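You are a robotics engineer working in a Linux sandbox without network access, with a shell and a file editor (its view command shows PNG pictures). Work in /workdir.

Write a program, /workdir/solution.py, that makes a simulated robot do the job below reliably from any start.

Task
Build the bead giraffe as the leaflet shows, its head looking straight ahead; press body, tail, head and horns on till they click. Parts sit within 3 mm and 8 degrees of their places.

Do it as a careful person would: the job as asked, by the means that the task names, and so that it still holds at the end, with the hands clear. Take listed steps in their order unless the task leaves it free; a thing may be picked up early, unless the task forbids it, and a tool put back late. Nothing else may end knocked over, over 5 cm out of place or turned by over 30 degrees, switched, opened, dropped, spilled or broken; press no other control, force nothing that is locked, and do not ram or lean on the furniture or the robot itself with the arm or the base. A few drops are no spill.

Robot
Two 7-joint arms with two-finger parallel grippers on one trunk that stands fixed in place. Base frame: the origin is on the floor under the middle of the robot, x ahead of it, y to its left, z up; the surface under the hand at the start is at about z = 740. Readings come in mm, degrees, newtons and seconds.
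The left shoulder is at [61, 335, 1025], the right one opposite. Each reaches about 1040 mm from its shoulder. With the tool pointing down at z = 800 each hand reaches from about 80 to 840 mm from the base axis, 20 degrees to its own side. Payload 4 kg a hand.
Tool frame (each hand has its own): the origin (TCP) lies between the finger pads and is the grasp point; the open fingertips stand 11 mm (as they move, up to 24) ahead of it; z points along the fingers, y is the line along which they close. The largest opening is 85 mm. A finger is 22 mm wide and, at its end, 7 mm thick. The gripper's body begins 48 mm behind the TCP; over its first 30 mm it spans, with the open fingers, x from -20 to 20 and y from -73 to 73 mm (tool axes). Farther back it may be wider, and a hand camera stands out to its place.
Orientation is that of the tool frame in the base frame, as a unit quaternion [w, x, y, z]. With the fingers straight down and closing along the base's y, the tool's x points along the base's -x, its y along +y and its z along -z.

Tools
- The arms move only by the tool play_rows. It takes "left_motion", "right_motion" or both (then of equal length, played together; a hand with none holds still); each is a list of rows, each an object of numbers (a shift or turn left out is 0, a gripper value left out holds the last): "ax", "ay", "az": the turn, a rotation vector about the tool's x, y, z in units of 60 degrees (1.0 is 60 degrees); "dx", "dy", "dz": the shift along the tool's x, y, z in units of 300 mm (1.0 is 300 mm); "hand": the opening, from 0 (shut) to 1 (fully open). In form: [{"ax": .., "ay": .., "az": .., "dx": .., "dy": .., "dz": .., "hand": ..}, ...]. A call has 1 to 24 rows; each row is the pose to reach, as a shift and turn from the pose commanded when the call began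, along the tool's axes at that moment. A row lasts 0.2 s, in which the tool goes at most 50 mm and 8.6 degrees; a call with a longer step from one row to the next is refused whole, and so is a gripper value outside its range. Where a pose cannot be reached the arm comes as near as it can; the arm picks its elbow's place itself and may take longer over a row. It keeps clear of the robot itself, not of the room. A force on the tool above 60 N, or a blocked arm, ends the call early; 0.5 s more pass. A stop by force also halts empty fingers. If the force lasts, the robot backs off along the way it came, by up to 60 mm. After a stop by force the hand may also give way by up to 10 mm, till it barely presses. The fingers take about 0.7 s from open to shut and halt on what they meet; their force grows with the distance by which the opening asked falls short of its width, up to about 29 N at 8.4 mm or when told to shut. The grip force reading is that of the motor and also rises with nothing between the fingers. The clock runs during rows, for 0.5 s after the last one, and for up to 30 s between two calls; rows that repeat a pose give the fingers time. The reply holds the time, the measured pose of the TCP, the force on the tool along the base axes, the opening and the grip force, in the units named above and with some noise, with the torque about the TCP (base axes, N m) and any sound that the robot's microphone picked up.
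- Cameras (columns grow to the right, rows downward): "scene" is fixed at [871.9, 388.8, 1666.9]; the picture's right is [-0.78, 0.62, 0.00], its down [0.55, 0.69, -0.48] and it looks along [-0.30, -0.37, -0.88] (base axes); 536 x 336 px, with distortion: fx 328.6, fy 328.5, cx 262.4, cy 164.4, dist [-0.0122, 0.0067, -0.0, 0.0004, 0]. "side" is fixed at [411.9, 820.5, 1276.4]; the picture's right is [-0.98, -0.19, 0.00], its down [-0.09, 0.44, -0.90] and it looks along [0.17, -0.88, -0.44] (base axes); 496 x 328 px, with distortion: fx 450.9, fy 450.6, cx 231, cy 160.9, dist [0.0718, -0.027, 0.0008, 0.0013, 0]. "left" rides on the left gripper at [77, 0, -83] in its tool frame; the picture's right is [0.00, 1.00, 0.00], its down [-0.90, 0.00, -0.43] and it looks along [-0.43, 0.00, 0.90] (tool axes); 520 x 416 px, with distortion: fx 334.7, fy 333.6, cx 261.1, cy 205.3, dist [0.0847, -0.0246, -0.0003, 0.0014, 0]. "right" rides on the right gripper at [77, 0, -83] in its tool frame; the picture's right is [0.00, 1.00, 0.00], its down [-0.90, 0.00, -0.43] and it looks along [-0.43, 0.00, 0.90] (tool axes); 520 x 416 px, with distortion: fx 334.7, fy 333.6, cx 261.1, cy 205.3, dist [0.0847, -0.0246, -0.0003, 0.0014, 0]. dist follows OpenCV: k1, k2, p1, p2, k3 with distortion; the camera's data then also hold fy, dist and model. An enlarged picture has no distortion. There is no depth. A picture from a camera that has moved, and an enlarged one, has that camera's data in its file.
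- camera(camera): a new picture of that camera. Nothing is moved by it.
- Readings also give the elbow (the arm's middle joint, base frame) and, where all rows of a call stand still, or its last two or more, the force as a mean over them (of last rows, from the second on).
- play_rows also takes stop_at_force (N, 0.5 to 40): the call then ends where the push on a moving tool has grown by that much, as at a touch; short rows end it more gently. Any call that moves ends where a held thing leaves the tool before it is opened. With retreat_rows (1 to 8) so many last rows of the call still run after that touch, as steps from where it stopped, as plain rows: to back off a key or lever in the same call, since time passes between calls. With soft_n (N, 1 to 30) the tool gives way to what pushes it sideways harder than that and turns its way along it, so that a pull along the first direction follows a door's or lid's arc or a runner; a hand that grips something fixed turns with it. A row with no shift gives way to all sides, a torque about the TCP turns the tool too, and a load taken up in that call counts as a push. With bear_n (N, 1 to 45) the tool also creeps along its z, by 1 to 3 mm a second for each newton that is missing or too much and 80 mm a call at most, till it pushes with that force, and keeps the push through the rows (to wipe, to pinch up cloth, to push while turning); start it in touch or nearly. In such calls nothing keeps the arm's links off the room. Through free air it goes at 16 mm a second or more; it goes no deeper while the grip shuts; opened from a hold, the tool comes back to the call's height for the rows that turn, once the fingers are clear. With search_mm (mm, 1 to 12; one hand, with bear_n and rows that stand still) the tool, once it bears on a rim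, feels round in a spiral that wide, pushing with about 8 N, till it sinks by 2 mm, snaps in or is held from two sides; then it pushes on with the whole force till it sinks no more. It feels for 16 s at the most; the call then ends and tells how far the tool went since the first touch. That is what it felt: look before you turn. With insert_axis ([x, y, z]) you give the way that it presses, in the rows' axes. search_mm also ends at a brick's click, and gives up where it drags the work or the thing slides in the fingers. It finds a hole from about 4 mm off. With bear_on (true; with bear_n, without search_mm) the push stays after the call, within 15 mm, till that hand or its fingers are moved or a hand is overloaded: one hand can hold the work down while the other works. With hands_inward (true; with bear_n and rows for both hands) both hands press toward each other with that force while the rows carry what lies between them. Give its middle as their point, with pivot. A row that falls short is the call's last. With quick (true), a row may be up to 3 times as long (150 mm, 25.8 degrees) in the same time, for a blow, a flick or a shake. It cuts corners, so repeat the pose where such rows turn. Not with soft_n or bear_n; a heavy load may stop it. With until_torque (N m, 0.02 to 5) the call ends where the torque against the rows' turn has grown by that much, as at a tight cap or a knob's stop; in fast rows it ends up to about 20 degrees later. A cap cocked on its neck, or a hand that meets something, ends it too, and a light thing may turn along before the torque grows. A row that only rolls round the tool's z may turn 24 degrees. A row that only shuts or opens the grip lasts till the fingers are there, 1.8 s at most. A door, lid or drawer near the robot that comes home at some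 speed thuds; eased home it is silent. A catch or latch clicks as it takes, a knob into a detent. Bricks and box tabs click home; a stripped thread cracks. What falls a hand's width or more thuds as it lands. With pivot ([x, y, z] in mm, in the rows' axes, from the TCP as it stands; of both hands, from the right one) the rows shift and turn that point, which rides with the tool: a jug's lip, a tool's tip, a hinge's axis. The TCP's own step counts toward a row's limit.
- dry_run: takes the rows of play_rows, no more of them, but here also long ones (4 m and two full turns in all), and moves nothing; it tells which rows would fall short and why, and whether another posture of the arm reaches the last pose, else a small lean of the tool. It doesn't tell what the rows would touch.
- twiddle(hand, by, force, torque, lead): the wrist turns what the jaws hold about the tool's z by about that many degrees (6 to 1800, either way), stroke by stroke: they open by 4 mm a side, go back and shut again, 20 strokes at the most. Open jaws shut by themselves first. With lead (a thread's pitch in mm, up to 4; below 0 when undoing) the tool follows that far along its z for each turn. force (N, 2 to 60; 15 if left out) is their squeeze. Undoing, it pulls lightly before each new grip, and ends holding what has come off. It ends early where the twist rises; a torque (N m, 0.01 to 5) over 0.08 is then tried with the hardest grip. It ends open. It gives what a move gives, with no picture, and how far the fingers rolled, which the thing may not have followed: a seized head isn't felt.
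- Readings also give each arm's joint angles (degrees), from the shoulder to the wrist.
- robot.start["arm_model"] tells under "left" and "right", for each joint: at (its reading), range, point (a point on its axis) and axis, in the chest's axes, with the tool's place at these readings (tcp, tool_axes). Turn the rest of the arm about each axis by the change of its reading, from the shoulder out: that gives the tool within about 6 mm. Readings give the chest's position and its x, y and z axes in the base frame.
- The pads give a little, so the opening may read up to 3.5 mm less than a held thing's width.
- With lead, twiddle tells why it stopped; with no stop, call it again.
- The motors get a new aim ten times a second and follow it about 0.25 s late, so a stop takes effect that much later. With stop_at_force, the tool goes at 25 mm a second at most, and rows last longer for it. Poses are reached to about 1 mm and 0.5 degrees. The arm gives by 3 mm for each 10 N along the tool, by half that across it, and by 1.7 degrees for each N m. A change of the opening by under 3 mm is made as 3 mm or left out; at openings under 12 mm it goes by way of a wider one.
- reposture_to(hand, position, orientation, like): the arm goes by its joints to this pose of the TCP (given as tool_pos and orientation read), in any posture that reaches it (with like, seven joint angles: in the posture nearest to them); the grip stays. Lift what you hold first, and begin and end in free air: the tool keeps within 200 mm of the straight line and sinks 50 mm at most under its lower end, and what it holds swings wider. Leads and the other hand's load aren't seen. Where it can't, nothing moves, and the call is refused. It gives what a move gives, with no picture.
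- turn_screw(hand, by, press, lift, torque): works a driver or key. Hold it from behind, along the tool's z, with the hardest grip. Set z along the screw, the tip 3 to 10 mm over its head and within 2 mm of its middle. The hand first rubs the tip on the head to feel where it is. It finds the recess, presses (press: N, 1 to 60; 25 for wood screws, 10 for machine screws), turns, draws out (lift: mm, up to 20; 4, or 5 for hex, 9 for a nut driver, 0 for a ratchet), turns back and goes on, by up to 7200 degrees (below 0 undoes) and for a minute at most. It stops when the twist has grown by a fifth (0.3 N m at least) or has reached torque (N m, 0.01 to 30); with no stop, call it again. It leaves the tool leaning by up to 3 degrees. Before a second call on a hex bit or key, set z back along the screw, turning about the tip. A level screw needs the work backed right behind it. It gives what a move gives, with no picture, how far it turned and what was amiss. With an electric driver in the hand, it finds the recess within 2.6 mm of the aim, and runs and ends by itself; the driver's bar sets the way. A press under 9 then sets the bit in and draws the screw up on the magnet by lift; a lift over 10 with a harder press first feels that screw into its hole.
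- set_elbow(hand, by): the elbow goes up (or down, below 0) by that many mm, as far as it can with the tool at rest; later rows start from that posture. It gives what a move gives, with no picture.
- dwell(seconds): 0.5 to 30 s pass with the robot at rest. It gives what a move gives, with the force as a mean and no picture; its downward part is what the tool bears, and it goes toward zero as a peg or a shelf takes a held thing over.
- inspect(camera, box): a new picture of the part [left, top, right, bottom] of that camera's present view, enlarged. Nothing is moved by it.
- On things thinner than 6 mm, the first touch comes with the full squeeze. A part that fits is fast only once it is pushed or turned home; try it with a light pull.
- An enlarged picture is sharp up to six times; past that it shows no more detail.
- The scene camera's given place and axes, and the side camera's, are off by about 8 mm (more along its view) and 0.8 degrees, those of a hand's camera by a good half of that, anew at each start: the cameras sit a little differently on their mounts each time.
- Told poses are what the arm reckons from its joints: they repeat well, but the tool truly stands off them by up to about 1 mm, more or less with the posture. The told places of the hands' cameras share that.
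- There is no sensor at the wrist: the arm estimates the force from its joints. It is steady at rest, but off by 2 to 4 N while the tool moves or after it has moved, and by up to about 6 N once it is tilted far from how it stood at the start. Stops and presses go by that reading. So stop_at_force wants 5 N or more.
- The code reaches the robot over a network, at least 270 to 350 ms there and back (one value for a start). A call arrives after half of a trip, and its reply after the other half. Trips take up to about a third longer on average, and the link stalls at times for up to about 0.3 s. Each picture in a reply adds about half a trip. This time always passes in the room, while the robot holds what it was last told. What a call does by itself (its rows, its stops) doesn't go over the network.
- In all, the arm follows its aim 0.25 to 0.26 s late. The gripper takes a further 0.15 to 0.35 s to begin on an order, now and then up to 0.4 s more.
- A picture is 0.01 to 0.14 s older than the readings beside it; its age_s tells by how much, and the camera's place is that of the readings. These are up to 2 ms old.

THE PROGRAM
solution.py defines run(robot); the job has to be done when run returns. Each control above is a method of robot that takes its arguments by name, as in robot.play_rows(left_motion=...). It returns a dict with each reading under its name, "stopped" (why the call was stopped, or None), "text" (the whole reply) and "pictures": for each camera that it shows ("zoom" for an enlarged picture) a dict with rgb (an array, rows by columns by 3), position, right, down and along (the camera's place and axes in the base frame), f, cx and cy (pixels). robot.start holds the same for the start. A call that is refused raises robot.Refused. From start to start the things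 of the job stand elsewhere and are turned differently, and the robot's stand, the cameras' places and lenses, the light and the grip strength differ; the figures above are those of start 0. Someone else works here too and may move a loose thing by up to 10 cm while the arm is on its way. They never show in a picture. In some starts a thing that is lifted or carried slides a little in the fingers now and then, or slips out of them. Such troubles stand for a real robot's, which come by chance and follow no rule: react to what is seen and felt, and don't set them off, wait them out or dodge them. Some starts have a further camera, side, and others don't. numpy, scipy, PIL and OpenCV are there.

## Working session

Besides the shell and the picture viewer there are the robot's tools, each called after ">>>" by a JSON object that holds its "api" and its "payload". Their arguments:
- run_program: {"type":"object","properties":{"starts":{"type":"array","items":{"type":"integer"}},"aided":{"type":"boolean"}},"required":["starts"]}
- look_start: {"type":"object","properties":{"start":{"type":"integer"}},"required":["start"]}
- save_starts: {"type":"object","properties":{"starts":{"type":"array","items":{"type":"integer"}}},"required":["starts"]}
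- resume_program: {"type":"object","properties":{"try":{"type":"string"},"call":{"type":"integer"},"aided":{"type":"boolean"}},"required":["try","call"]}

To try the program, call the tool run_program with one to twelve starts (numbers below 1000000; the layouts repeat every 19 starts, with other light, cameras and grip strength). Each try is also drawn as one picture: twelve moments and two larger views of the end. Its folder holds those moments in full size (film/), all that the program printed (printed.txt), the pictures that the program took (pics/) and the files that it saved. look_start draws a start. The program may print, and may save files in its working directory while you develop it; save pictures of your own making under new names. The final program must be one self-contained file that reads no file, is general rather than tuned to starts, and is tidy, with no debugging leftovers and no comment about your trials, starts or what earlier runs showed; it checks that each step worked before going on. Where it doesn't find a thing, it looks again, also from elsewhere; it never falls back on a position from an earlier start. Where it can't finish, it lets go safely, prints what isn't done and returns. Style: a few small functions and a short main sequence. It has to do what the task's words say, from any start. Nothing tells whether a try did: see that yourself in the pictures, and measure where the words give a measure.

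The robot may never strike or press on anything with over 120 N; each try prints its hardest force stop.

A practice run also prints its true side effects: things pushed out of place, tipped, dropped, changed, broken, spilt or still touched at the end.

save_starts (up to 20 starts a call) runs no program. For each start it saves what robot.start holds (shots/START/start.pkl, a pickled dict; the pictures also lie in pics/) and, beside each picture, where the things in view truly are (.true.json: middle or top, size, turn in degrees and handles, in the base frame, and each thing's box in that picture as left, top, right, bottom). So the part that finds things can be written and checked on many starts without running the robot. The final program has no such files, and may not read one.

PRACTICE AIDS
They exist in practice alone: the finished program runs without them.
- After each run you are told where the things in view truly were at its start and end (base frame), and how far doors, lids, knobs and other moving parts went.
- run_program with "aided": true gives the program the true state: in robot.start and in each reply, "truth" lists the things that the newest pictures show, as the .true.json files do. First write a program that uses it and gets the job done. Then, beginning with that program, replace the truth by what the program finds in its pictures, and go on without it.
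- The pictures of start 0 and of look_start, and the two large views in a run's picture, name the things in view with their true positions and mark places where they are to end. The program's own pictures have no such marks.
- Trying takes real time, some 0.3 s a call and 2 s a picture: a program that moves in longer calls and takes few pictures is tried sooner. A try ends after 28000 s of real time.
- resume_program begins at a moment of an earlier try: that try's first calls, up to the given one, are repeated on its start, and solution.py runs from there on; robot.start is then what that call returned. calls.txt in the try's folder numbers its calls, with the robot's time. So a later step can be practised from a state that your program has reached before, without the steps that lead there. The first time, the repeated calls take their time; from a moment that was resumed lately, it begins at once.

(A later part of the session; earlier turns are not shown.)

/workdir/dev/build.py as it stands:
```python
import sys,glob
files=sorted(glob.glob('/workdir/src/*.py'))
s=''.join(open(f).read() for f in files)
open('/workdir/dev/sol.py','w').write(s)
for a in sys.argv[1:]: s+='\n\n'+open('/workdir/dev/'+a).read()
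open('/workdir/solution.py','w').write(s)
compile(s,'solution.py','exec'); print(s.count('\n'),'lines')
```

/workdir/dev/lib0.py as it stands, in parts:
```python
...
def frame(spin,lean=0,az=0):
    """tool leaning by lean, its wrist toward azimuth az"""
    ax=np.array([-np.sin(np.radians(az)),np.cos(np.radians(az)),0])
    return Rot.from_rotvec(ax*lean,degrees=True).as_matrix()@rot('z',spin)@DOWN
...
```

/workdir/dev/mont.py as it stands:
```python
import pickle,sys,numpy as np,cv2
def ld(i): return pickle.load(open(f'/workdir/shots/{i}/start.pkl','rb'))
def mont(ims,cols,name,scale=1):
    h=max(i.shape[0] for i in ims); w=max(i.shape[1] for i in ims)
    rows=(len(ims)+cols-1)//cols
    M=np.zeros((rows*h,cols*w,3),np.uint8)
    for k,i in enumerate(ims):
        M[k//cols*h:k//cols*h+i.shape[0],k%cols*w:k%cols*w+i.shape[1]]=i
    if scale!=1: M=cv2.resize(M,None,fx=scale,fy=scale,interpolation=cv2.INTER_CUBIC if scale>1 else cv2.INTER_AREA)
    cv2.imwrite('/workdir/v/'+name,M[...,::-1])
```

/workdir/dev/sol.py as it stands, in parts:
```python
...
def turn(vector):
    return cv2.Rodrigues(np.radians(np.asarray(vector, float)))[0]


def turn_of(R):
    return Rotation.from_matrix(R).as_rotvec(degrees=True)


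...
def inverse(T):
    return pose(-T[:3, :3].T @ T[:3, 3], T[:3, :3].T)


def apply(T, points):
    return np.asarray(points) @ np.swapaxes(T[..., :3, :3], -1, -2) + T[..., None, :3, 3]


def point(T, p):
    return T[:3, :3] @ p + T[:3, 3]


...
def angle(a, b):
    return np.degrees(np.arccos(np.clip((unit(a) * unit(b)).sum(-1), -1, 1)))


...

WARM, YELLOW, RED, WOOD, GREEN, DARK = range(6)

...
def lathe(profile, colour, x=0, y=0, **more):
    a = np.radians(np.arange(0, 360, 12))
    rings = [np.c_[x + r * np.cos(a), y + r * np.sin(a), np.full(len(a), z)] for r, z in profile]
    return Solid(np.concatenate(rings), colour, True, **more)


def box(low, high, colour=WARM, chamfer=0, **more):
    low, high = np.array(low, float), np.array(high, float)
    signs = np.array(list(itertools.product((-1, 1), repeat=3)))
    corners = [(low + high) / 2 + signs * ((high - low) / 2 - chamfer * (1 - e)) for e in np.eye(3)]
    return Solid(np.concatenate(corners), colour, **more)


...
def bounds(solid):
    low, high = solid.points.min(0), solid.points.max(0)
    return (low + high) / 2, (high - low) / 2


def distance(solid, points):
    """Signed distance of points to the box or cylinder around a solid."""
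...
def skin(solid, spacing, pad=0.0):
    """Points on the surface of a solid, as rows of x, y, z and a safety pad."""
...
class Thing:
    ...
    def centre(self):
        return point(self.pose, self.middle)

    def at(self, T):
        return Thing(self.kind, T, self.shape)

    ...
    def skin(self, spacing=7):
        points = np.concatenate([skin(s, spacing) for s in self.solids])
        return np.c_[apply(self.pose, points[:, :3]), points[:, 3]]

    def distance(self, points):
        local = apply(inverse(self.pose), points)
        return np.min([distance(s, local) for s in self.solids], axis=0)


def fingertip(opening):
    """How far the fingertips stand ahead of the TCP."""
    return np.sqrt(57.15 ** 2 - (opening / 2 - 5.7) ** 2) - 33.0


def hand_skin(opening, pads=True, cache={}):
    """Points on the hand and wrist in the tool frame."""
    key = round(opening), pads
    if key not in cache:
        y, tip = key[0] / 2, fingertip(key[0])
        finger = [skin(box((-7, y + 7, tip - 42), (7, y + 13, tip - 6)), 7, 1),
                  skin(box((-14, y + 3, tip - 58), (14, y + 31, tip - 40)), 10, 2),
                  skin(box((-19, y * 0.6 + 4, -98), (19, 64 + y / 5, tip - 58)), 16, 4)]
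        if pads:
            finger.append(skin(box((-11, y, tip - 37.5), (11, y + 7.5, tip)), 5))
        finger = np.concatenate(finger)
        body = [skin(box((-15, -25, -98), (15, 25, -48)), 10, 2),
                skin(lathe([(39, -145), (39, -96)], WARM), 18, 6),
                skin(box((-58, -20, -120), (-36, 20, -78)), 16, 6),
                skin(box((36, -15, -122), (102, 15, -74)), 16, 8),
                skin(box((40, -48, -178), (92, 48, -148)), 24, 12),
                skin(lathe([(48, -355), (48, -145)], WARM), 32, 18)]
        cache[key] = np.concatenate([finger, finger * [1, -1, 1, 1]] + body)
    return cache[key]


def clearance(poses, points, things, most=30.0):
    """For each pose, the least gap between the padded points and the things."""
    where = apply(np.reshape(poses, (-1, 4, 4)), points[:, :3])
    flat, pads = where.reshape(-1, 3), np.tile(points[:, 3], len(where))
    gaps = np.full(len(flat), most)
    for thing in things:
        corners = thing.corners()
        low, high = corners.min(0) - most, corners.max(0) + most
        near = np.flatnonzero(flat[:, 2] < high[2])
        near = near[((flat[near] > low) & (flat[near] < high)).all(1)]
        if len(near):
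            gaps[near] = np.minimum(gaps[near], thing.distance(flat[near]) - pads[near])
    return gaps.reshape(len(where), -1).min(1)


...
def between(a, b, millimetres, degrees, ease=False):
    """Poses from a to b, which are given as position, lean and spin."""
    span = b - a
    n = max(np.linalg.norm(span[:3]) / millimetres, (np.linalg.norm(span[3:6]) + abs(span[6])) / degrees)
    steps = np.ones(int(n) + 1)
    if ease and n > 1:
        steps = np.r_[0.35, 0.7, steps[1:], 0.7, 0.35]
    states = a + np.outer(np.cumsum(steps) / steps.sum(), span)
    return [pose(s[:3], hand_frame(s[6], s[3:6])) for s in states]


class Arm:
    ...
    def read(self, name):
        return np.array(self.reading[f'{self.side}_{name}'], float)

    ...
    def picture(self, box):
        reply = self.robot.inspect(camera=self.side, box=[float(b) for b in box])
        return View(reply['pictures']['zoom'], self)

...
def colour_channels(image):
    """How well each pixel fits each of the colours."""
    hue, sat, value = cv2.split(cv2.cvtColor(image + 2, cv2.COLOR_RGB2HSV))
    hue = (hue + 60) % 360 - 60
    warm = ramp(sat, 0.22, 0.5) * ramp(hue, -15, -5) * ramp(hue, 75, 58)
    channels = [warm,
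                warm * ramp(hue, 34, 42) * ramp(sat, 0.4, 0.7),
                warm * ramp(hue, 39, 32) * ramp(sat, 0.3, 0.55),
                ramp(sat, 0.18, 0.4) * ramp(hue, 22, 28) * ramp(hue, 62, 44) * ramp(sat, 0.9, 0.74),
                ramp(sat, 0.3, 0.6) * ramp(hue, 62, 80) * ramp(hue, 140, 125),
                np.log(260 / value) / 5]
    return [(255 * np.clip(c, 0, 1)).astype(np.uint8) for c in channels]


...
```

View /workdir/v/a.png

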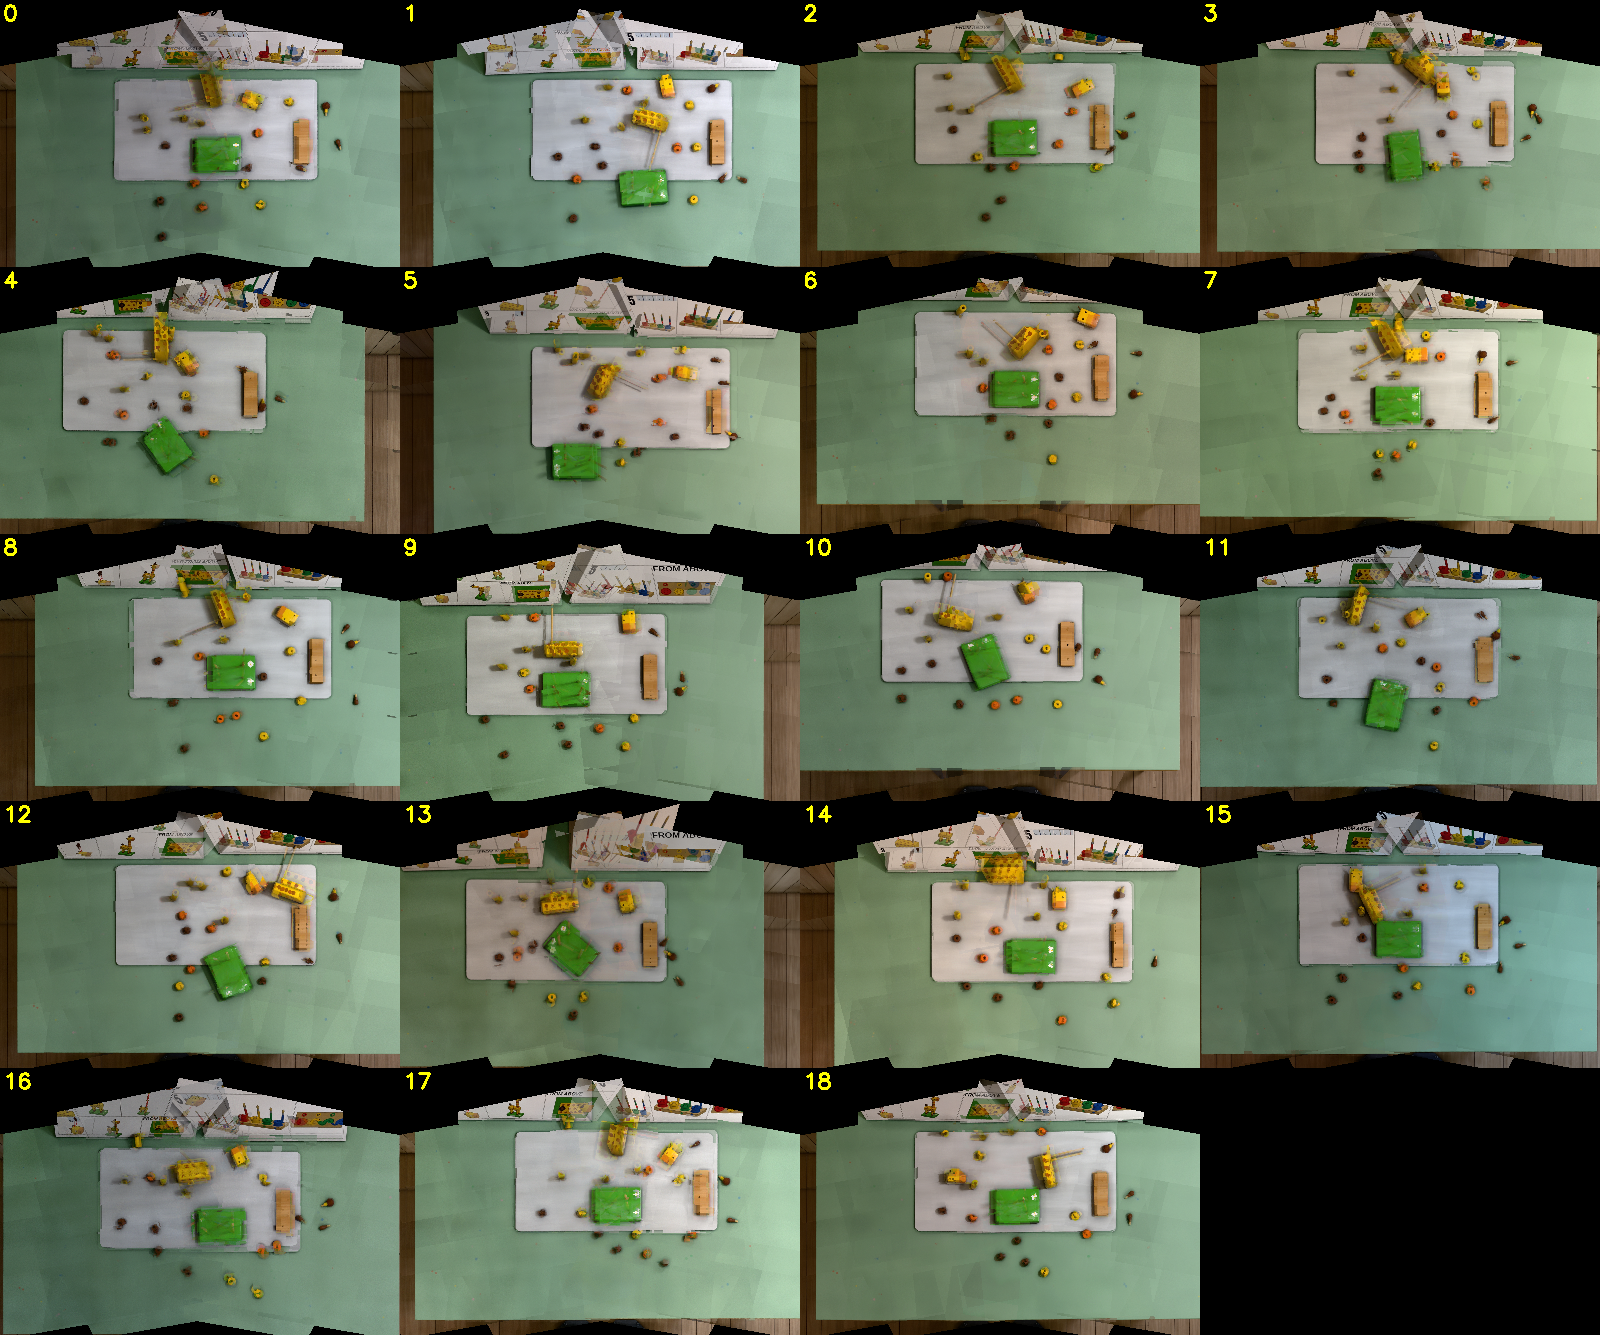

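```bash
cd /workdir && cat > src/40_vision.py <<'EOF'
# ---------------------------------------------------------------- pictures and fitting

COARSE, FINE = (9, 9, 6, 4, 3), (3, 2, 1.5, 1, 1)


def camera_pose(picture):
    axes = np.stack([picture['right'], picture['down'], picture['along']], 1)
    return pose(picture['position'], Rotation.from_matrix(axes).as_matrix())


def ramp(x, zero, one):
    return np.clip((x - zero) / (one - zero), 0, 1)


def colour_channels(image):
    """How well each pixel fits each of the colours."""
    hue, sat, value = cv2.split(cv2.cvtColor(image + 2, cv2.COLOR_RGB2HSV))
    hue = (hue + 60) % 360 - 60
    warm = ramp(sat, 0.22, 0.5) * ramp(hue, -15, -5) * ramp(hue, 75, 58)
    channels = [warm,
                warm * ramp(hue, 34, 42) * ramp(sat, 0.4, 0.7),
                warm * ramp(hue, 39, 32) * ramp(sat, 0.25, 0.5),
                ramp(sat, 0.18, 0.4) * ramp(hue, 22, 28) * ramp(hue, 62, 44) * ramp(sat, 0.9, 0.74),
                ramp(sat, 0.3, 0.6) * ramp(hue, 62, 80) * ramp(hue, 140, 125),
                ramp(sat, 0.2, 0.08) * ramp(value, 25, 50),
                np.log(260 / value) / 5]
    return [(255 * np.clip(c, 0, 1)).astype(np.uint8) for c in channels]


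def white_of(views):
    """The colour cast of a camera, taken from the grey mat and the white leaflets."""
    pixels = np.concatenate([view.rgb[::6, ::6].reshape(-1, 3) for view in views])
    tints = np.log(pixels[pixels.min(1) > 30].astype(float))
    tints -= tints.mean(1, keepdims=True)
    cast = np.zeros(3)
    for width in np.geomspace(0.12, 0.04, 20):
        cast = np.average(tints, 0, np.exp(-((tints - cast) ** 2).sum(1) / (2 * width ** 2)))
    return np.exp(cast)


class View:
    def __init__(self, picture, arm):
        self.arm, self.rgb, self.told = arm, picture['rgb'], camera_pose(picture)
        self.f, self.centre = picture['f'], np.array([picture['cx'], picture['cy']])
        self.size = np.array(self.rgb.shape[1::-1])
        self.fingers = Thing('fingers', arm.pose, finger_solids(arm.opening))
        self.develop()

    def develop(self):
        self.channels = colour_channels(cv2.GaussianBlur(self.rgb * np.float32(1 / self.arm.white), (0, 0), 0.7))

    @property
    def pose(self):
        return self.told @ self.arm.correction

    def project(self, points):
        T = self.pose
        q = (points - T[:3, 3]) @ T[:3, :3]
        return q[..., :2] / np.maximum(q[..., 2:], 1) * self.f + self.centre, q

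    def sees(self, pixels, border=3):
        return ((pixels > border) & (pixels < self.size - 1 - border)).all(-1)

    def cover(self, things):
        """Mask of the pixels that these things fill."""
        mask = np.zeros(self.size[::-1], np.uint8)
        for thing in things:
            for solid in thing.solids:
                pixels = self.project(apply(thing.pose, solid.points))[0]
                cv2.fillConvexPoly(mask, cv2.convexHull(np.clip(pixels, -9999, 9999).astype(np.int32)), 1)
        return cv2.dilate(mask, np.ones((5, 5)))

    def ground(self, image, corner, cell, shape):
        """An image of this view laid flat on a level grid, whose rows run along x."""
        lens = np.array([[self.f, 0, self.centre[0]], [0, self.f, self.centre[1]], [0, 0, 1]])
        H = lens @ self.pose[:3, :3].T @ np.c_[cell * Y, cell * X, corner - self.pose[:3, 3]]
        return cv2.warpPerspective(image, H, tuple(shape[::-1]), flags=cv2.INTER_LINEAR | cv2.WARP_INVERSE_MAP)


def sample(image, pixels, normals, offsets):
    where = pixels[:, None] + normals[:, None] * offsets[..., None]
    return cv2.remap(image, where.astype(np.float32), None, cv2.INTER_LINEAR, borderMode=cv2.BORDER_REPLICATE).astype(float)


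def find_edges(view, colour, pixels, normals, reach, sharp):
    """How far out along each normal the colour ends, and how clearly."""
    m, w, step = 10, 3, max(reach / 10, 0.6)
    profile = sample(view.channels[colour], pixels, normals, np.arange(-m - w, m + w + 1) * step)
    profile /= 30 if colour == DARK else 255
    sums = np.cumsum(np.c_[profile[:, 0] * 0, profile], 1)
    fall = (sums[:, w:-w - 1] - sums[:, :-2 * w - 1] - sums[:, 2 * w + 1:] + sums[:, w + 1:-w]) / w
    best, rows = np.argmax(fall * (1 - 0.3 * np.linspace(-1, 1, 2 * m + 1) ** 2), 1), np.arange(len(pixels))
    slope = np.maximum(-np.diff(profile), 0)[rows[:, None], best[:, None] + np.arange(2 * w)] ** 2 + 1e-9
    offsets = (slope @ (np.arange(2 * w) - w + 0.5) / slope.sum(1) + best - m) * step
    if sharp:
        near = offsets[:, None] + np.arange(-6, 7) * 0.5
        colours = sample(view.rgb, pixels, normals, near)
        slope = ((colours[:, 2:] - colours[:, :-2]) ** 2).sum(2) ** 2 * np.sqrt(np.hanning(13)[1:-1]) + 1e-9
        offsets = (slope * near[:, 1:-1]).sum(1) / slope.sum(1)
    strength = np.minimum(fall[rows, best], 1)
    return offsets, strength * (strength > 0.25)


Edges = namedtuple('Edges', 'place outward offset strength weight pixel')


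def outline(view, solid, T, reach):
    """Points around a solid's silhouette, with the distance to the edge that the picture shows."""
    corners, camera = apply(T, solid.points), view.pose
    facing = solid.normal is None or angle(T[:3, :3] @ solid.normal, camera[:3, 3] - corners[0]) < 70
    pixels, q = view.project(corners)
    scale = view.f / q[:, 2].mean()
    a = cv2.convexHull(pixels.astype(np.float32), returnPoints=False)[:, 0]
    b = np.r_[a[1:], a[0]]
    sides = pixels[b] - pixels[a]
    lengths = np.hypot(*sides.T) + 1e-9
    ends = np.cumsum(lengths)
    n = int(np.clip(ends[-1] / scale / 1.5, 16, 120))
    along = (np.arange(n) + 0.5) * ends[-1] / n
    k = np.searchsorted(ends, along)
    places = corners[b[k]] + (corners[a[k]] - corners[b[k]]) * ((ends[k] - along) / lengths[k])[:, None]
    pixels, q = view.project(places)
    normals = sides[k, ::-1] * [1, -1] / lengths[k, None]
    offsets, strength = find_edges(view, solid.colour, pixels, normals, reach * scale, reach <= 1.5)
    outward = np.c_[normals, -(normals * q[:, :2]).sum(1) / q[:, 2]] @ camera[:3, :3].T
    return Edges(places, outward, offsets * q[:, 2] / view.f, strength, solid.weight * facing * view.sees(pixels), pixels)


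def join(edges):
    return Edges(*map(np.concatenate, zip(*edges)))


def edges_of(thing, views, reach):
    return join(outline(view, solid, thing.pose, reach) for view in views for solid in thing.shape if solid.weight)


def motion(edges, centre, R=np.eye(3)):
    """How the edges move with a shift along, and a turn about, the axes R at a centre."""
    return np.c_[edges.outward @ R, np.radians(np.cross(edges.place - centre, edges.outward) @ R)]


def solve(J, edges, reach, spread, gone=0):
    """The robust step that brings the outline onto the edges; spread is what is expected before looking."""
    step, prior = np.zeros(J.shape[1]), 1 / np.square(spread)
    for _ in range(3):
        w = edges.weight * edges.strength / (1 + ((edges.offset - J @ step) / (0.3 * reach)) ** 2)
        step = np.linalg.solve(J.T @ (J * w[:, None]) + np.diag(prior), J.T @ (w * edges.offset) - prior * gone)
    return step


def moved(T, step, centre, R=np.eye(3)):
    rotation = turn(R @ step[3:])
    return pose(centre + R @ step[:3] - rotation @ centre, rotation) @ T


def fit(thing, views, reaches, spread=(10, 10, 10, 20, 20, 20), R=np.eye(3)):
    """The thing, moved to where the views show it; spread limits its shift and turn along the axes R."""
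    gone = np.zeros(6)
    for reach in reaches:
        edges = edges_of(thing, views, reach)
        step = solve(motion(edges, thing.centre, R), edges, reach, spread, gone)
        thing, gone = thing.at(moved(thing.pose, step, thing.centre, R)), gone + step
    return thing


def match(thing, views, others=(), tolerance=0.8):
    """The share of a thing's outline that the views confirm, leaving out what others cover."""
    found, visible, whole = 0.0, 0.0, 1e-9
    for view in views:
        edges = edges_of(thing, [view], 2)
        column, row = np.clip(edges.pixel, 0, view.size - 1).astype(int).T
        weight = edges.weight * (1 - view.cover([view.fingers, *others])[row, column])
        found += weight @ (edges.strength / (1 + (edges.offset / tolerance) ** 2))
        visible, whole = visible + weight.sum(), whole + edges.weight.sum()
    return found / max(visible, whole / 2)


def best_views(views, place, count):
    """Views that show a place, from directions that differ as much as can be."""
    left = [view for view in views if view.sees(view.project(place)[0], 12)]
    left.sort(key=lambda view: np.linalg.norm(view.pose[:3, 3] - place) / view.f)
    chosen = left[:1]
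    while len(chosen) < min(count, len(left)):
        chosen.append(max((view for view in left if view not in chosen),
                          key=lambda view: min(angle(view.pose[:3, 3] - place, c.pose[:3, 3] - place) for c in chosen)))
    return chosen


def calibrate(arm, base, views):
    """Finds how the hand's camera truly sits, from views of the base; returns the base."""
    for reach in (12, 12, *COARSE, *FINE, 1):
        found = [edges_of(base, [view], reach) for view in views]
        edges = join(found)
        J = np.concatenate([-motion(e, view.pose[:3, 3], view.pose[:3, :3]) for e, view in zip(found, views)])
        gone = np.r_[np.zeros(6), arm.correction[:3, 3], turn_of(arm.correction[:3, :3])]
        step = solve(np.c_[motion(edges, base.centre), J], edges, reach, [10] * 6 + [5] * 3 + [0.6] * 3, gone)
        base = base.at(moved(base.pose, step[:6], base.centre))
        arm.correction = arm.correction @ pose(step[6:9], turn(step[9:]))
    return base


EOF
cat > src/50_search.py <<'EOF'
# ---------------------------------------------------------------- finding things

TABLE, MAT = 740.0, 746.0
CELL = 3.0
FACES = [turn(v) for v in (0 * X, 90 * X, -90 * X, 90 * Y, -90 * Y, 180 * X)]
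RANDOM = np.random.default_rng(0)


def top_view(views, colour, corner, shape):
    """For each cell of a level grid, the share of the views that see this colour there."""
    shown = sum(view.ground(view.channels[colour], corner, CELL, shape).astype(np.float32) for view in views)
    seen = sum(view.ground(255 - 255 * view.cover([view.fingers]), corner, CELL, shape).astype(np.float32) for view in views)
    return shown / np.maximum(seen, 400)


class Hull:
    """The space above the table in which the views agree on a colour."""

    def __init__(self, views, colour, low, high):
        self.corner, shape = np.r_[low, TABLE + 2], (np.subtract(high, low) / CELL).astype(int)
        layers = [top_view(views, colour, self.corner + Z * CELL * k, shape) for k in range(20)]
        self.filled = ramp(np.stack(layers, -1), 0.45, 0.85)

    def places(self, least=0.6):
        return self.corner + CELL * np.argwhere(self.filled > least)

    def cells(self, points):
        index = np.clip(((points - self.corner) / CELL + 0.5).astype(int), 0, np.array(self.filled.shape) - 1)
        return tuple(np.moveaxis(index, -1, 0))

    def erase(self, thing, margin):
        places = self.places(0)
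        self.filled[self.cells(places[thing.distance(places) < margin])] = 0

    def blobs(self):
        """Yields the fullest spot for as long as one is left."""
        while True:
            blurred = ndimage.gaussian_filter(self.filled, 1.3)
            if blurred.max() < 0.22:
                return
            spot = self.corner + CELL * np.array(np.unravel_index(blurred.argmax(), blurred.shape))
            yield spot
            self.erase(Thing('blob', pose(spot), [box((-4, -4, -9), (4, 4, 9))]), 6)

    def guess(self, kind, places, tries):
        """The pose near the given places in which a kind of thing best fills the hull, and how well."""
        model = Thing(kind, pose())
        size = np.abs(model.corners() - model.middle).max(0)
        cloud = model.middle + RANDOM.uniform(-1, 1, (4000, 3)) * (size + 9)
        depth = model.distance(cloud)
        inside, outside = cloud[depth < 0][:60], cloud[(depth > 3) & (depth < 8)][:90]
        probes = np.r_[inside, outside] - model.middle
        signs = np.r_[np.full(len(inside), 1 / len(inside)), np.full(len(outside), -1 / len(outside))]
        centres = RANDOM.choice(places, tries)
        turns = Rotation.from_euler('z', RANDOM.uniform(0, 7, (tries, 1))).as_matrix() @ RANDOM.choice(FACES, tries)
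        for jitter in (1, 1, 0.7, 0.5, 0.3, 0):
            points = probes @ turns.transpose(0, 2, 1) + centres[:, None]
            scores = (self.filled[self.cells(points)] * (points[..., 2] > TABLE)) @ signs
            keep = np.repeat(np.argsort(-scores)[:20], 20)
            noise = jitter * RANDOM.normal(size=(2, 400, 3)) * (np.arange(400) % 20 > 0)[:, None]
            centres = centres[keep] + noise[0] * 3
            turns = Rotation.from_rotvec(noise[1] * 5 / size.max()).as_matrix() @ turns[keep]
        return model.at(pose(centres[0] - turns[0] @ model.middle, turns[0])), scores.max()


def flips(thing):
    """The thing, and the ways round in which it would fill about the same space."""
    turns = {'base': [180 * Z, 180 * X, 180 * Y], 'body': [180 * X, 180 * Y, 180 * Z],
             'head': [90 * X, 180 * X, 270 * X], 'horn': [180 * X]}.get(thing.kind, [])
    turns = [turn(v) for v in [0 * X, *turns]]
    if thing.kind == 'head':
        turns += [R @ turn(180 * Z) for R in turns]
    if thing.kind in ('tail', 'hoof', 'orange', 'yellow'):
        turns = [thing.pose[:3, :3].T @ R for R in FACES[:5 if thing.kind == 'tail' else 1]] + turns
    return [thing.at(thing.pose @ pose(thing.middle - R @ thing.middle, R)) for R in turns]


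def recognise(hull, kinds, places, views, others, tries=400):
    """The thing of one of these kinds that best explains what is seen near the places, and its match."""
    guesses = [hull.guess(kind, places, tries) for kind in kinds]
    best = max(score for _, score in guesses)
    things = [flip for thing, score in guesses if score > 0.6 * best for flip in flips(thing)]
    views = best_views(views, things[0].centre, 7) if things else []
    if len(views) < 2:
        return None, 0
    others = [other for other in others if other.distance(things[0].centre[None])[0] < 120]
    things = [fit(thing, views[:4], COARSE) for thing in things]
    things.sort(key=lambda thing: -match(thing, views[:4], others))
    things = [fit(thing, views, (4, *FINE)) for thing in things[:2]]
    return max(((thing, match(thing, views, others)) for thing in things), key=lambda pair: pair[1])


def furniture(views, corner, shape):
    """Table, mat and the two leaflets, as solids."""
    grey = ndimage.binary_opening(top_view(views, GREY, corner + Z * 3, shape) > 0.5, iterations=2)
    labels = ndimage.label(grey)[0]
    rows, columns = np.nonzero(labels == np.bincount(labels[grey]).argmax())
    (x, y), size, yaw = cv2.minAreaRect(np.float32(corner[:2] + CELL * np.c_[rows, columns]))
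    mat = Thing('mat', pose((x, y, 0), turn(yaw * Z)), [box((-size[0] / 2, -size[1] / 2, 700), (size[0] / 2, size[1] / 2, MAT))])
    things = [Thing('table', pose(), [box((150, -800, 600), (1300, 800, TABLE))]), mat]
    behind = rows.max() + 3
    feet = corner[0] + CELL * (behind - 1 + grey[behind:].argmax(0))
    across = corner[1] + CELL * np.arange(shape[1]) - y
    for side in (-1, 1):
        use = grey[behind:].any(0) & (across * side > 0)
        start = [np.median(feet[use]) if use.any() else corner[0] + CELL * behind + 20, 0]
        foot, slant = least_squares(lambda p: np.r_[p[0] + p[1] * across[use] - feet[use], p[1]], start, loss='cauchy').x
        low, high = sorted((-20 * side, 520 * side))
        T = pose((foot, y, TABLE), turn(-np.degrees(slant) * Z) @ turn(-62 * Y))
        things.append(Thing('leaflet', T, [box((0, low, -200), (420, high, 0))]))
    return things


EOF
python3 - <<'EOF'
s=open('/workdir/src/20_shapes.py').read()
s=s.replace("WARM, YELLOW, RED, WOOD, GREEN, DARK = range(6)","WARM, YELLOW, RED, WOOD, GREEN, GREY, DARK = range(7)")
a=s.index("def hand_skin"); b=s.index("def clearance")
s=s[:a]+'''def finger_solids(opening):
    """Pad, fingertip, link and knuckle of one finger, then of the other, in the tool frame."""
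    y, tip = opening / 2, fingertip(opening)
    finger = [box((-11, y, tip - 37.5), (11, y + 7.5, tip)),
              box((-7, y + 7, tip - 42), (7, y + 13, tip - 6)),
              box((-14, y + 3, tip - 58), (14, y + 31, tip - 40)),
              box((-19, y * 0.6 + 4, -98), (19, 64 + y / 5, tip - 58))]
    return finger + [solid._replace(points=solid.points * [1, -1, 1]) for solid in finger]


def hand_skin(opening, pads=True, cache={}):
    """Points on the hand and wrist in the tool frame."""
    key = round(opening), pads
    if key not in cache:
        fingers = zip(finger_solids(key[0]), (5, 7, 10, 16) * 2, (0, 1, 2, 4) * 2)
        cache[key] = np.concatenate([skin(*finger) for finger in fingers if pads or finger[2]] + [
            skin(box((-15, -25, -98), (15, 25, -48)), 10, 2),
            skin(lathe([(39, -145), (39, -96)], WARM), 18, 6),
            skin(box((-58, -20, -120), (-36, 20, -78)), 16, 6),
            skin(box((36, -15, -122), (102, 15, -74)), 16, 8),
            skin(box((40, -48, -178), (92, 48, -148)), 24, 12),
            skin(lathe([(48, -355), (48, -145)], WARM), 32, 18)])
    return cache[key]


'''+s[b:]
open('/workdir/src/20_shapes.py','w').write(s)
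EOF
python3 dev/build.py
cat > dev/off.py <<'EOF'
import os; os.environ['OMP_NUM_THREADS']=os.environ['OPENBLAS_NUM_THREADS']='1'
import pickle,sys,time; sys.path.insert(0,'/workdir/dev')
from mont import *
from sol import *
cv2.setNumThreads(1)
np.set_printoptions(precision=2,suppress=True,linewidth=200)
class A:
    def __init__(s): s.correction=np.eye(4); s.white=np.ones(3); s.opening=85; s.pose=pose()
MOUNT=pose((77,0,-83),np.array([[0,1,0],[-.902,0,-.432],[-.432,0,.902]]).T)
def load(n):
    d=pickle.load(open(f'/workdir/data/s{n}.pkl','rb')); arms={'left':A(),'right':A()}; V={}
    for t,s,c in d['log']:
        arms[s].pose=camera_pose(c)@inverse(MOUNT); V.setdefault((t,s),[]).append(View(c,arms[s]))
    for s,a in arms.items():
        a.white=white_of(V['survey',s])
        for v in V['survey',s]+V['cal',s]: v.develop()
    return d,arms,V
def draw(view,things,gain=1.4,reach=1.5):
    im=np.clip(view.rgb*gain/view.arm.white,0,255).astype(np.uint8)
    for t in things:
        E=edges_of(t,[view],reach)
        for p,o,s,w in zip(E.pixel,E.offset,E.strength,E.weight):
            if w>0: im[int(round(p[1])),int(round(p[0]))]=(0,0,255) if s>0 and abs(o)<.6 else (255,0,255)
    return im
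def tilt(t): return angle(t.pose[:3,2],Z)
def yaw(t): return np.degrees(np.arctan2(t.pose[1,0],t.pose[0,0]))
EOF
cat > dev/o1.py <<'EOF'
from off import *
for n in map(int,sys.argv[1:]):
    d,arms,V=load(n); S=V['survey','left']+V['survey','right']; t=time.time()
    h=Hull(S,GREEN,(250,-560),(1000,560)); t1=time.time()-t
    base,sc=recognise(h,['base'],h.places(),S,[],2000)
    T=[t for t in d['start']['truth'] if 'base' in t['name']][0]
    print(n,'base',round(sc,2),point(base.pose,[0,0,47])-T['centre'],round(yaw(base)-T['yaw'],1),round(tilt(base),1),T['tilt'],'t',round(t1,1),round(time.time()-t,1))
    for s,a in arms.items():
        b=calibrate(a,base,V['cal',s])
        print('   ',s,a.white,a.correction[:3,3],turn_of(a.correction[:3,:3]),'|',point(b.pose,[0,0,47])-T['centre'],round(yaw(b)-T['yaw'],1),round(tilt(b),1),round(match(b,V['cal',s]),2))
EOF
cd dev && python3 o1.py 0 1 2 5
```

```text
761 lines
0 base 0.05 [23.44 -4.97  8.94] 190.7 90.9 0 t 1.1 1.4
    left [0.9  1.18 0.94] [ 1.23 -1.17  5.03] [ 0.07  0.06 -0.02] | [21.8   2.37 13.99] 190.5 94.1 0.03
    right [0.9  1.14 0.97] [ 1.8  -1.37 -2.93] [0.35 0.39 0.01] | [31.79  3.22 12.81] 194.8 80.2 0.07
1 base 0.08 [-1.41 14.63  2.17] -26.1 92.9 4 t 1.0 1.4
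    left [0.89 1.16 0.97] [ 1.2   1.01 -0.65] [-0.16  0.15  0.03] | [-1.4  17.84  5.14] -53.0 95.8 0.04
    right [0.91 1.12 0.98] [ 1.13 -2.21 -0.59] [ 0.19 -0.19 -0.33] | [-5.95 15.01 -0.83] 30.1 87.9 0.05
2 base 0.03 [34.3  -7.92 -2.3 ] 132.2 79.5 0 t 1.0 1.4
    left [1.   1.21 0.82] [-1.32 -1.97  0.46] [-0.1  -0.12 -0.09] | [ 38.8  -13.53 -10.81] 132.7 78.3 0.02
    right [0.94 1.17 0.91] [-4.26 -0.75  3.97] [ 0.03 -0.02  0.13] | [ 37.98 -18.46 -11.34] 104.3 75.3 0.04
5 base 0.12 [-14.95  -3.23  -0.89] 44.5 3.4 4 t 1.1 1.5
    left [0.94 1.17 0.91] [ 0.13 -6.64 -2.89] [ 0.43 -0.29  1.32] | [-20.83  -0.44 -31.88] 30.1 3.6 0.17
    right [0.97 1.13 0.91] [-3.16  1.27  7.32] [-0.31 -0.68  0.04] | [-4.57 -2.73 -1.08] 53.3 3.6 0.24
```

```bash
cd /workdir && python3 - <<'EOF'
s=open('/workdir/src/40_vision.py').read()
s=s.replace('''    cast = np.zeros(3)
    for width in np.geomspace(0.12, 0.04, 20):
        cast = np.average(tints, 0, np.exp(-((tints - cast) ** 2).sum(1) / (2 * width ** 2)))
''','''    tints = tints[np.linalg.norm(tints, axis=1) < 0.4]
    cast = np.median(tints[tints[:, 1] < np.percentile(tints[:, 1], 25)], 0)
    for _ in range(15):
        cast = np.average(tints, 0, np.exp(-((tints - cast) ** 2).sum(1) / 0.003))
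''')
open('/workdir/src/40_vision.py','w').write(s)
EOF
python3 dev/build.py; cd dev && python3 o1.py 0 1 2 5 15 14
```

```text
762 lines
0 base 0.05 [ 44.72  28.67 -22.04] 33.4 90.6 0 t 1.2 1.7
    left [1.   0.99 1.01] [2.03 1.79 1.15] [-0.19  0.25  0.05] | [ 45.02  31.84 -13.71] 65.2 86.3 0.02
    right [1.   0.99 1.01] [ 1.76 -2.47 -1.68] [ 0.48 -0.42  0.13] | [ 46.76  35.27 -32.88] 33.7 90.1 0.04
1 base 0.08 [-5.18 14.41  6.71] 1.0 90.0 4 t 1.1 1.4
    left [0.97 0.99 1.03] [ 1.69 -0.78  1.68] [-0.19 -0.07 -0.09] | [-7.26 19.42  6.84] 86.6 101.4 0.03
    right [1.   0.99 1.01] [ 0.37 -3.05 -2.51] [ 0.42 -0.29 -0.34] | [-4.73 17.13 -3.61] 10.2 90.3 0.05
2 base 0.08 [ -3.53  31.16 -69.28] 181.1 179.1 0 t 1.2 1.6
    left [1.08 1.01 0.91] [-1.11  3.66  0.46] [-0.61 -0.09  0.32] | [ -6.45  39.72 -58.09] 179.2 175.6 0.08
    right [1.02 1.02 0.96] [ 5.57 -0.86  6.83] [-0.09  0.53  0.03] | [ -4.56  45.09 -67.39] 184.9 173.1 0.05
5 base 0.12 [-6.75  6.34  9.86] 2.2 5.3 4 t 1.2 1.6
    left [1.03 1.   0.98] [-0.1  -1.4  -0.43] [0.43 0.09 0.29] | [ 0.1   0.33 -6.37] 0.5 3.5 0.53
    right [1.06 0.99 0.95] [-2.66  1.26  7.48] [-0.31 -0.79 -0.01] | [-0.62 -0.7  -0.52] 0.3 3.6 0.55
15 base 0.09 [-10.54   4.37 -68.56] 46.4 177.8 0 t 1.2 1.6
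    left [1.03 0.99 0.98] [ 1.5  -3.84 -1.47] [0.38 0.1  0.05] | [ -7.19   5.77 -85.75] 39.8 177.6 0.02
    right [0.9  1.   1.11] [-4.18 -2.24 10.92] [ 0.13 -0.4   0.  ] | [ -2.12   1.68 -64.1 ] 32.5 178.0 0.06
14 base 0.29 [-0.83  0.83 -1.47] -0.0 0.6 0 t 1.0 1.4
    left [1.09 1.   0.92] [ 1.72  0.52 -6.39] [-0.54 -0.07  0.17] | [ 0.54 -0.35  0.01] -0.1 0.1 0.53
    right [1.04 0.99 0.96] [0.01 3.7  7.35] [ 0.5  -0.22  0.22] | [-0.62 -0.1  -0.12] -0.0 0.2 0.65
```

```bash
cd /workdir && python3 - <<'EOF'
s=open('/workdir/src/50_search.py').read()
a=s.index("    def guess"); b=s.index("def flips")
s=s[:a]+'''    def guess(self, kind, places, tries):
        """The pose near the given places in which a kind of thing best fills the hull, and how well."""
        model = Thing(kind, pose())
        size = bounds(model.solids[0])[1]
        cloud = model.middle + RANDOM.uniform(-1, 1, (4000, 3)) * (size + 12)
        depth = model.distance(cloud)
        inside, outside = cloud[(depth < 0) & (depth > -5)][:80], cloud[(depth > 3) & (depth < 8)][:100]
        probes = np.r_[inside, outside] - model.middle
        signs = np.r_[np.full(len(inside), 1 / len(inside)), np.full(len(outside), -0.8 / len(outside))]
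        centres = RANDOM.choice(places, tries)
        turns = Rotation.from_euler('z', RANDOM.uniform(0, 7, (tries, 1))).as_matrix() @ RANDOM.choice(FACES, tries)
        for jitter in (1.5, 1.5, 1, 1, 0.7, 0.5, 0.3, 0):
            points = probes @ turns.transpose(0, 2, 1)
            resting = TABLE - points[:, :len(inside), 2].min(1)
            centres[:, 2] = np.clip(centres[:, 2], resting, resting + (6 if size.max() > 25 else 28))
            points += centres[:, None]
            scores = (self.filled[self.cells(points)] * (points[..., 2] > TABLE)) @ signs
            keep = np.repeat(np.argsort(-scores)[:20], 20)
            noise = jitter * RANDOM.normal(size=(2, 400, 3)) * (np.arange(400) % 20 > 0)[:, None]
            centres = centres[keep] + noise[0] * 3
            turns = Rotation.from_rotvec(noise[1] * (2.5, 2.5, 5) / size.max()).as_matrix() @ turns[keep]
        return model.at(pose(centres[0] - turns[0] @ model.middle, turns[0])), scores.max()


'''+s[b:]
open('/workdir/src/50_search.py','w').write(s)
EOF
python3 dev/build.py; cd dev && (python3 o1.py 0 1 2 3 4 5 6 7 8 > /tmp/a.txt & python3 o1.py 9 10 11 12 13 14 15 16 17 18 > /tmp/b.txt; wait; cat /tmp/a.txt /tmp/b.txt | sed 's/\[[^]]*\]//' | cut -c1-120)
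```

```text
765 lines
0 base 0.19  -0.0 2.2 0 t 1.1 1.5
    left  [ 1.42 -3.74 11.3 ] [ 0.01  0.31 -0.1 ] | [ 0.12  0.39 -0.41] -0.0 0.2 0.53
    right  [ 2.1   0.06 -2.86] [0.43 0.36 0.1 ] | [ 0.26 -1.07 -0.24] -0.1 0.3 0.62
1 base 0.16  71.4 85.9 4 t 1.0 1.3
    left  [ 1.96 -0.59  2.83] [-0.23  0.22 -0.16] | [75.98  6.14 10.1 ] -15.7 89.3 0.17
    right  [-10.47   0.58  -9.14] [1.11 0.16 0.53] | [ 68.31 -10.8  -21.41] 114.5 76.2 0.1
2 base 0.25  -0.4 0.3 0 t 1.1 1.5
    left  [ 1.5  -1.   -4.04] [-0.03  0.03 -0.23] | [ 0.76  0.18 -0.53] 0.1 0.2 0.47
    right  [-6.37  0.94  4.51] [-0.24  0.2  -0.21] | [-0.12  0.73 -0.1 ] 0.1 0.3 0.58
3 base 0.12  2.1 7.0 0 t 1.2 1.6
    left  [-0.22  2.23  1.92] [ 0.34  0.09 -0.19] | [ 0.08 -0.61 -0.72] -0.3 0.3 0.46
    right  [-3.14 -3.84 -6.77] [ 0.29 -0.4  -0.13] | [ 0.05  0.66 -0.05] -0.4 0.3 0.6
4 base 0.27  0.2 2.8 3 t 1.2 1.7
    left  [-4.15 -2.62  0.2 ] [ 0.01 -0.38 -0.29] | [-0.3   0.16 -0.76] 0.3 2.5 0.53
    right  [-1.45  5.34  1.11] [-0.26  0.36 -0.4 ] | [-0.92 -0.86 -0.07] 0.6 2.7 0.62
5 base 0.14  -3.5 4.1 4 t 1.1 1.5
    left  [-0.09 -1.4  -0.43] [0.43 0.09 0.29] | [ 0.1   0.33 -6.37] 0.5 3.5 0.53
    right  [-2.66  1.26  7.48] [-0.31 -0.79 -0.01] | [-0.62 -0.7  -0.52] 0.3 3.6 0.55
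6 base 0.05  183.3 106.2 0 t 1.2 1.6
    left  [0.13 3.57 4.92] [-0.02 -0.26  0.22] | [ 2.69  0.41 24.2 ] 180.1 98.4 0.09
    right  [1.34 3.1  2.3 ] [ 0.18 -0.42  0.12] | [ 2.5  -1.51 24.39] 180.0 96.2 0.09
7 base 0.13  1.0 3.0 0 t 1.2 1.6
    left  [-1.81 -6.02 -3.94] [ 0.07  0.09 -0.23] | [-0.8  -0.37 -1.08] -0.1 0.2 0.44
    right  [-1.79  5.33  2.38] [ 0.13 -0.05 -0.06] | [-0.19 -0.56  0.02] -0.3 0.3 0.56
8 base 0.33  0.5 0.4 0 t 1.1 1.5
    left  [ 4.65 -2.23  7.5 ] [ 0.11  0.58 -0.05] | [-0.13  0.22 -1.79] 0.1 0.1 0.52
    right  [-1.7   3.97 -5.98] [ 0.05 -0.16  0.13] | [-0.38  0.2  -0.4 ] -0.1 0.2 0.58
9 base 0.21  0.7 0.5 0 t 1.1 1.5
    left  [ 6.53  3.42 -6.06] [ 0.07 -0.47  0.52] | [-0.8   0.63 -1.08] -0.1 0.1 0.49
    right  [-1.57  0.2  -3.09] [-0.01 -0.23 -0.19] | [ 1.45 -0.83 -0.43] 0.0 0.3 0.55
10 base 0.3  0.2 0.7 0 t 1.0 1.4
    left  [0.72 1.78 6.12] [ 0.13 -0.17  0.01] | [ 0.76  1.07 -1.31] -0.0 0.2 0.54
    right  [-0.3   2.22 -8.04] [-0.12 -0.1  -0.42] | [-0.97 -0.6  -0.05] 0.3 0.2 0.62
11 base 0.1  -78.1 2.6 3 t 1.1 1.6
    left  [3.66 0.53 5.65] [ 0.12 -0.01 -0.02] | [-14.11 -11.11  -2.39] -74.9 3.3 0.11
    right  [ 2.67 -1.1  -9.64] [ 0.1   0.29 -0.29] | [-23.61 -13.59  -2.72] -90.9 3.3 0.14
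12 base 0.32  -0.3 2.8 3 t 1.2 1.7
    left  [-1.83  0.66 -3.75] [0.12 0.11 0.19] | [-0.22 -0.65 -0.36] -0.1 3.1 0.47
    right  [ 0.05 -1.37  8.31] [ 0.13  0.31 -0.29] | [-0.41 -0.25 -0.75] 0.2 3.0 0.54
13 base 0.12  -95.1 86.8 0 t 1.2 1.5
    left  [ 3.65 -2.91 -8.34] [0.7  0.41 0.08] | [33.35 23.86  4.74] -96.2 89.1 0.04
    right  [-2.42  2.7  -1.45] [-1.05  0.3  -0.14] | [40.54 25.48 -8.27] -7.8 82.8 0.07
14 base 0.31  0.3 3.3 0 t 1.1 1.5
    left  [ 1.72  0.52 -6.39] [-0.54 -0.07  0.17] | [ 0.54 -0.35  0.01] -0.1 0.1 0.53
    right  [0.02 3.7  7.35] [ 0.5  -0.22  0.22] | [-0.62 -0.1  -0.12] -0.0 0.2 0.65
15 base 0.05  -5.4 92.1 0 t 1.1 1.5
    left  [0.18 1.93 2.02] [-0.    0.34  0.03] | [ 7.76 -0.36 22.15] -2.4 90.9 0.08
    right  [-0.31 -1.77 -1.64] [ 0.09 -0.39  0.47] | [ 3.21 -0.51 18.5 ] -0.6 97.6 0.1
16 base 0.04  -221.8 93.9 0 t 1.2 1.5
    left  [ 3.39 -2.76 -1.96] [0.05 0.38 0.3 ] | [  3.  -13.2   4.3] -167.0 97.5 0.05
    right  [0.49 5.57 0.63] [-0.02  0.59  0.32] | [ -1.04 -10.61  30.77] -72.5 88.8 0.03
17 base 0.05  155.0 86.7 0 t 1.1 1.6
    left  [1.2  3.23 1.7 ] [-0.04 -0.15  0.03] | [ 37.83 -10.81  37.28] 169.1 87.5 0.03
    right  [ 4.31 -5.44  3.72] [0.47 0.22 0.17] | [ 28.74 -15.59  43.01] 133.4 79.9 0.04
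18 base 0.28  0.9 0.1 0 t 1.2 1.8
    left  [ 1.2  -1.03  9.88] [ 0.31  0.1  -0.28] | [ 0.01 -1.1  -0.29] -0.2 0.1 0.51
    right  [ 0.4   2.13 -3.07] [0.21 0.05 0.57] | [0.45 0.21 0.18] 0.5 0.3 0.56
```

```bash
cd /workdir/dev && cat > o2.py <<'EOF'
from off import *
d,arms,V=load(int(sys.argv[1]))
T=[t for t in d['start']['truth'] if 'base' in t['name']][0]
base=Thing('base',pose(np.array(T['centre'])-47*Z,turn(T['yaw']*Z))); ims=[]
for s,a in arms.items():
    b=calibrate(a,base,V['cal',s]); 
    for v in V['cal',s]:
        b1=fit(b,[v],FINE,(3,3,.01,.01,.01,.01)); print(s,b1.centre-b.centre,round(match(b,[v]),2),round(match(b1,[v]),2))
    ims+=[draw(v,[b]) for v in V['cal',s][1:6:2]]
mont(ims,3,'a.png')
EOF
python3 o2.py 7
```

```text
left [-0.45  0.48 -0.  ] 0.26 0.27
left [0.33 0.53 0.  ] 0.29 0.34
left [ 0.    0.09 -0.  ] 0.45 0.46
left [0.02 0.22 0.  ] 0.66 0.68
left [-0.2  -0.25 -0.  ] 0.44 0.43
left [ 0.05  0.08 -0.  ] 0.55 0.55
left [ 0.24 -0.17  0.  ] 0.43 0.44
right [-0.01 -0.09  0.  ] 0.64 0.64
right [-0.17  0.01 -0.  ] 0.68 0.7
right [0.09 0.18 0.  ] 0.58 0.61
right [-0.    0.58  0.  ] 0.36 0.41
right [ 0.03 -0.04  0.  ] 0.52 0.51
right [ 0.01 -0.06  0.  ] 0.59 0.58
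right [ 0.1 -0.   0. ] 0.52 0.52
```

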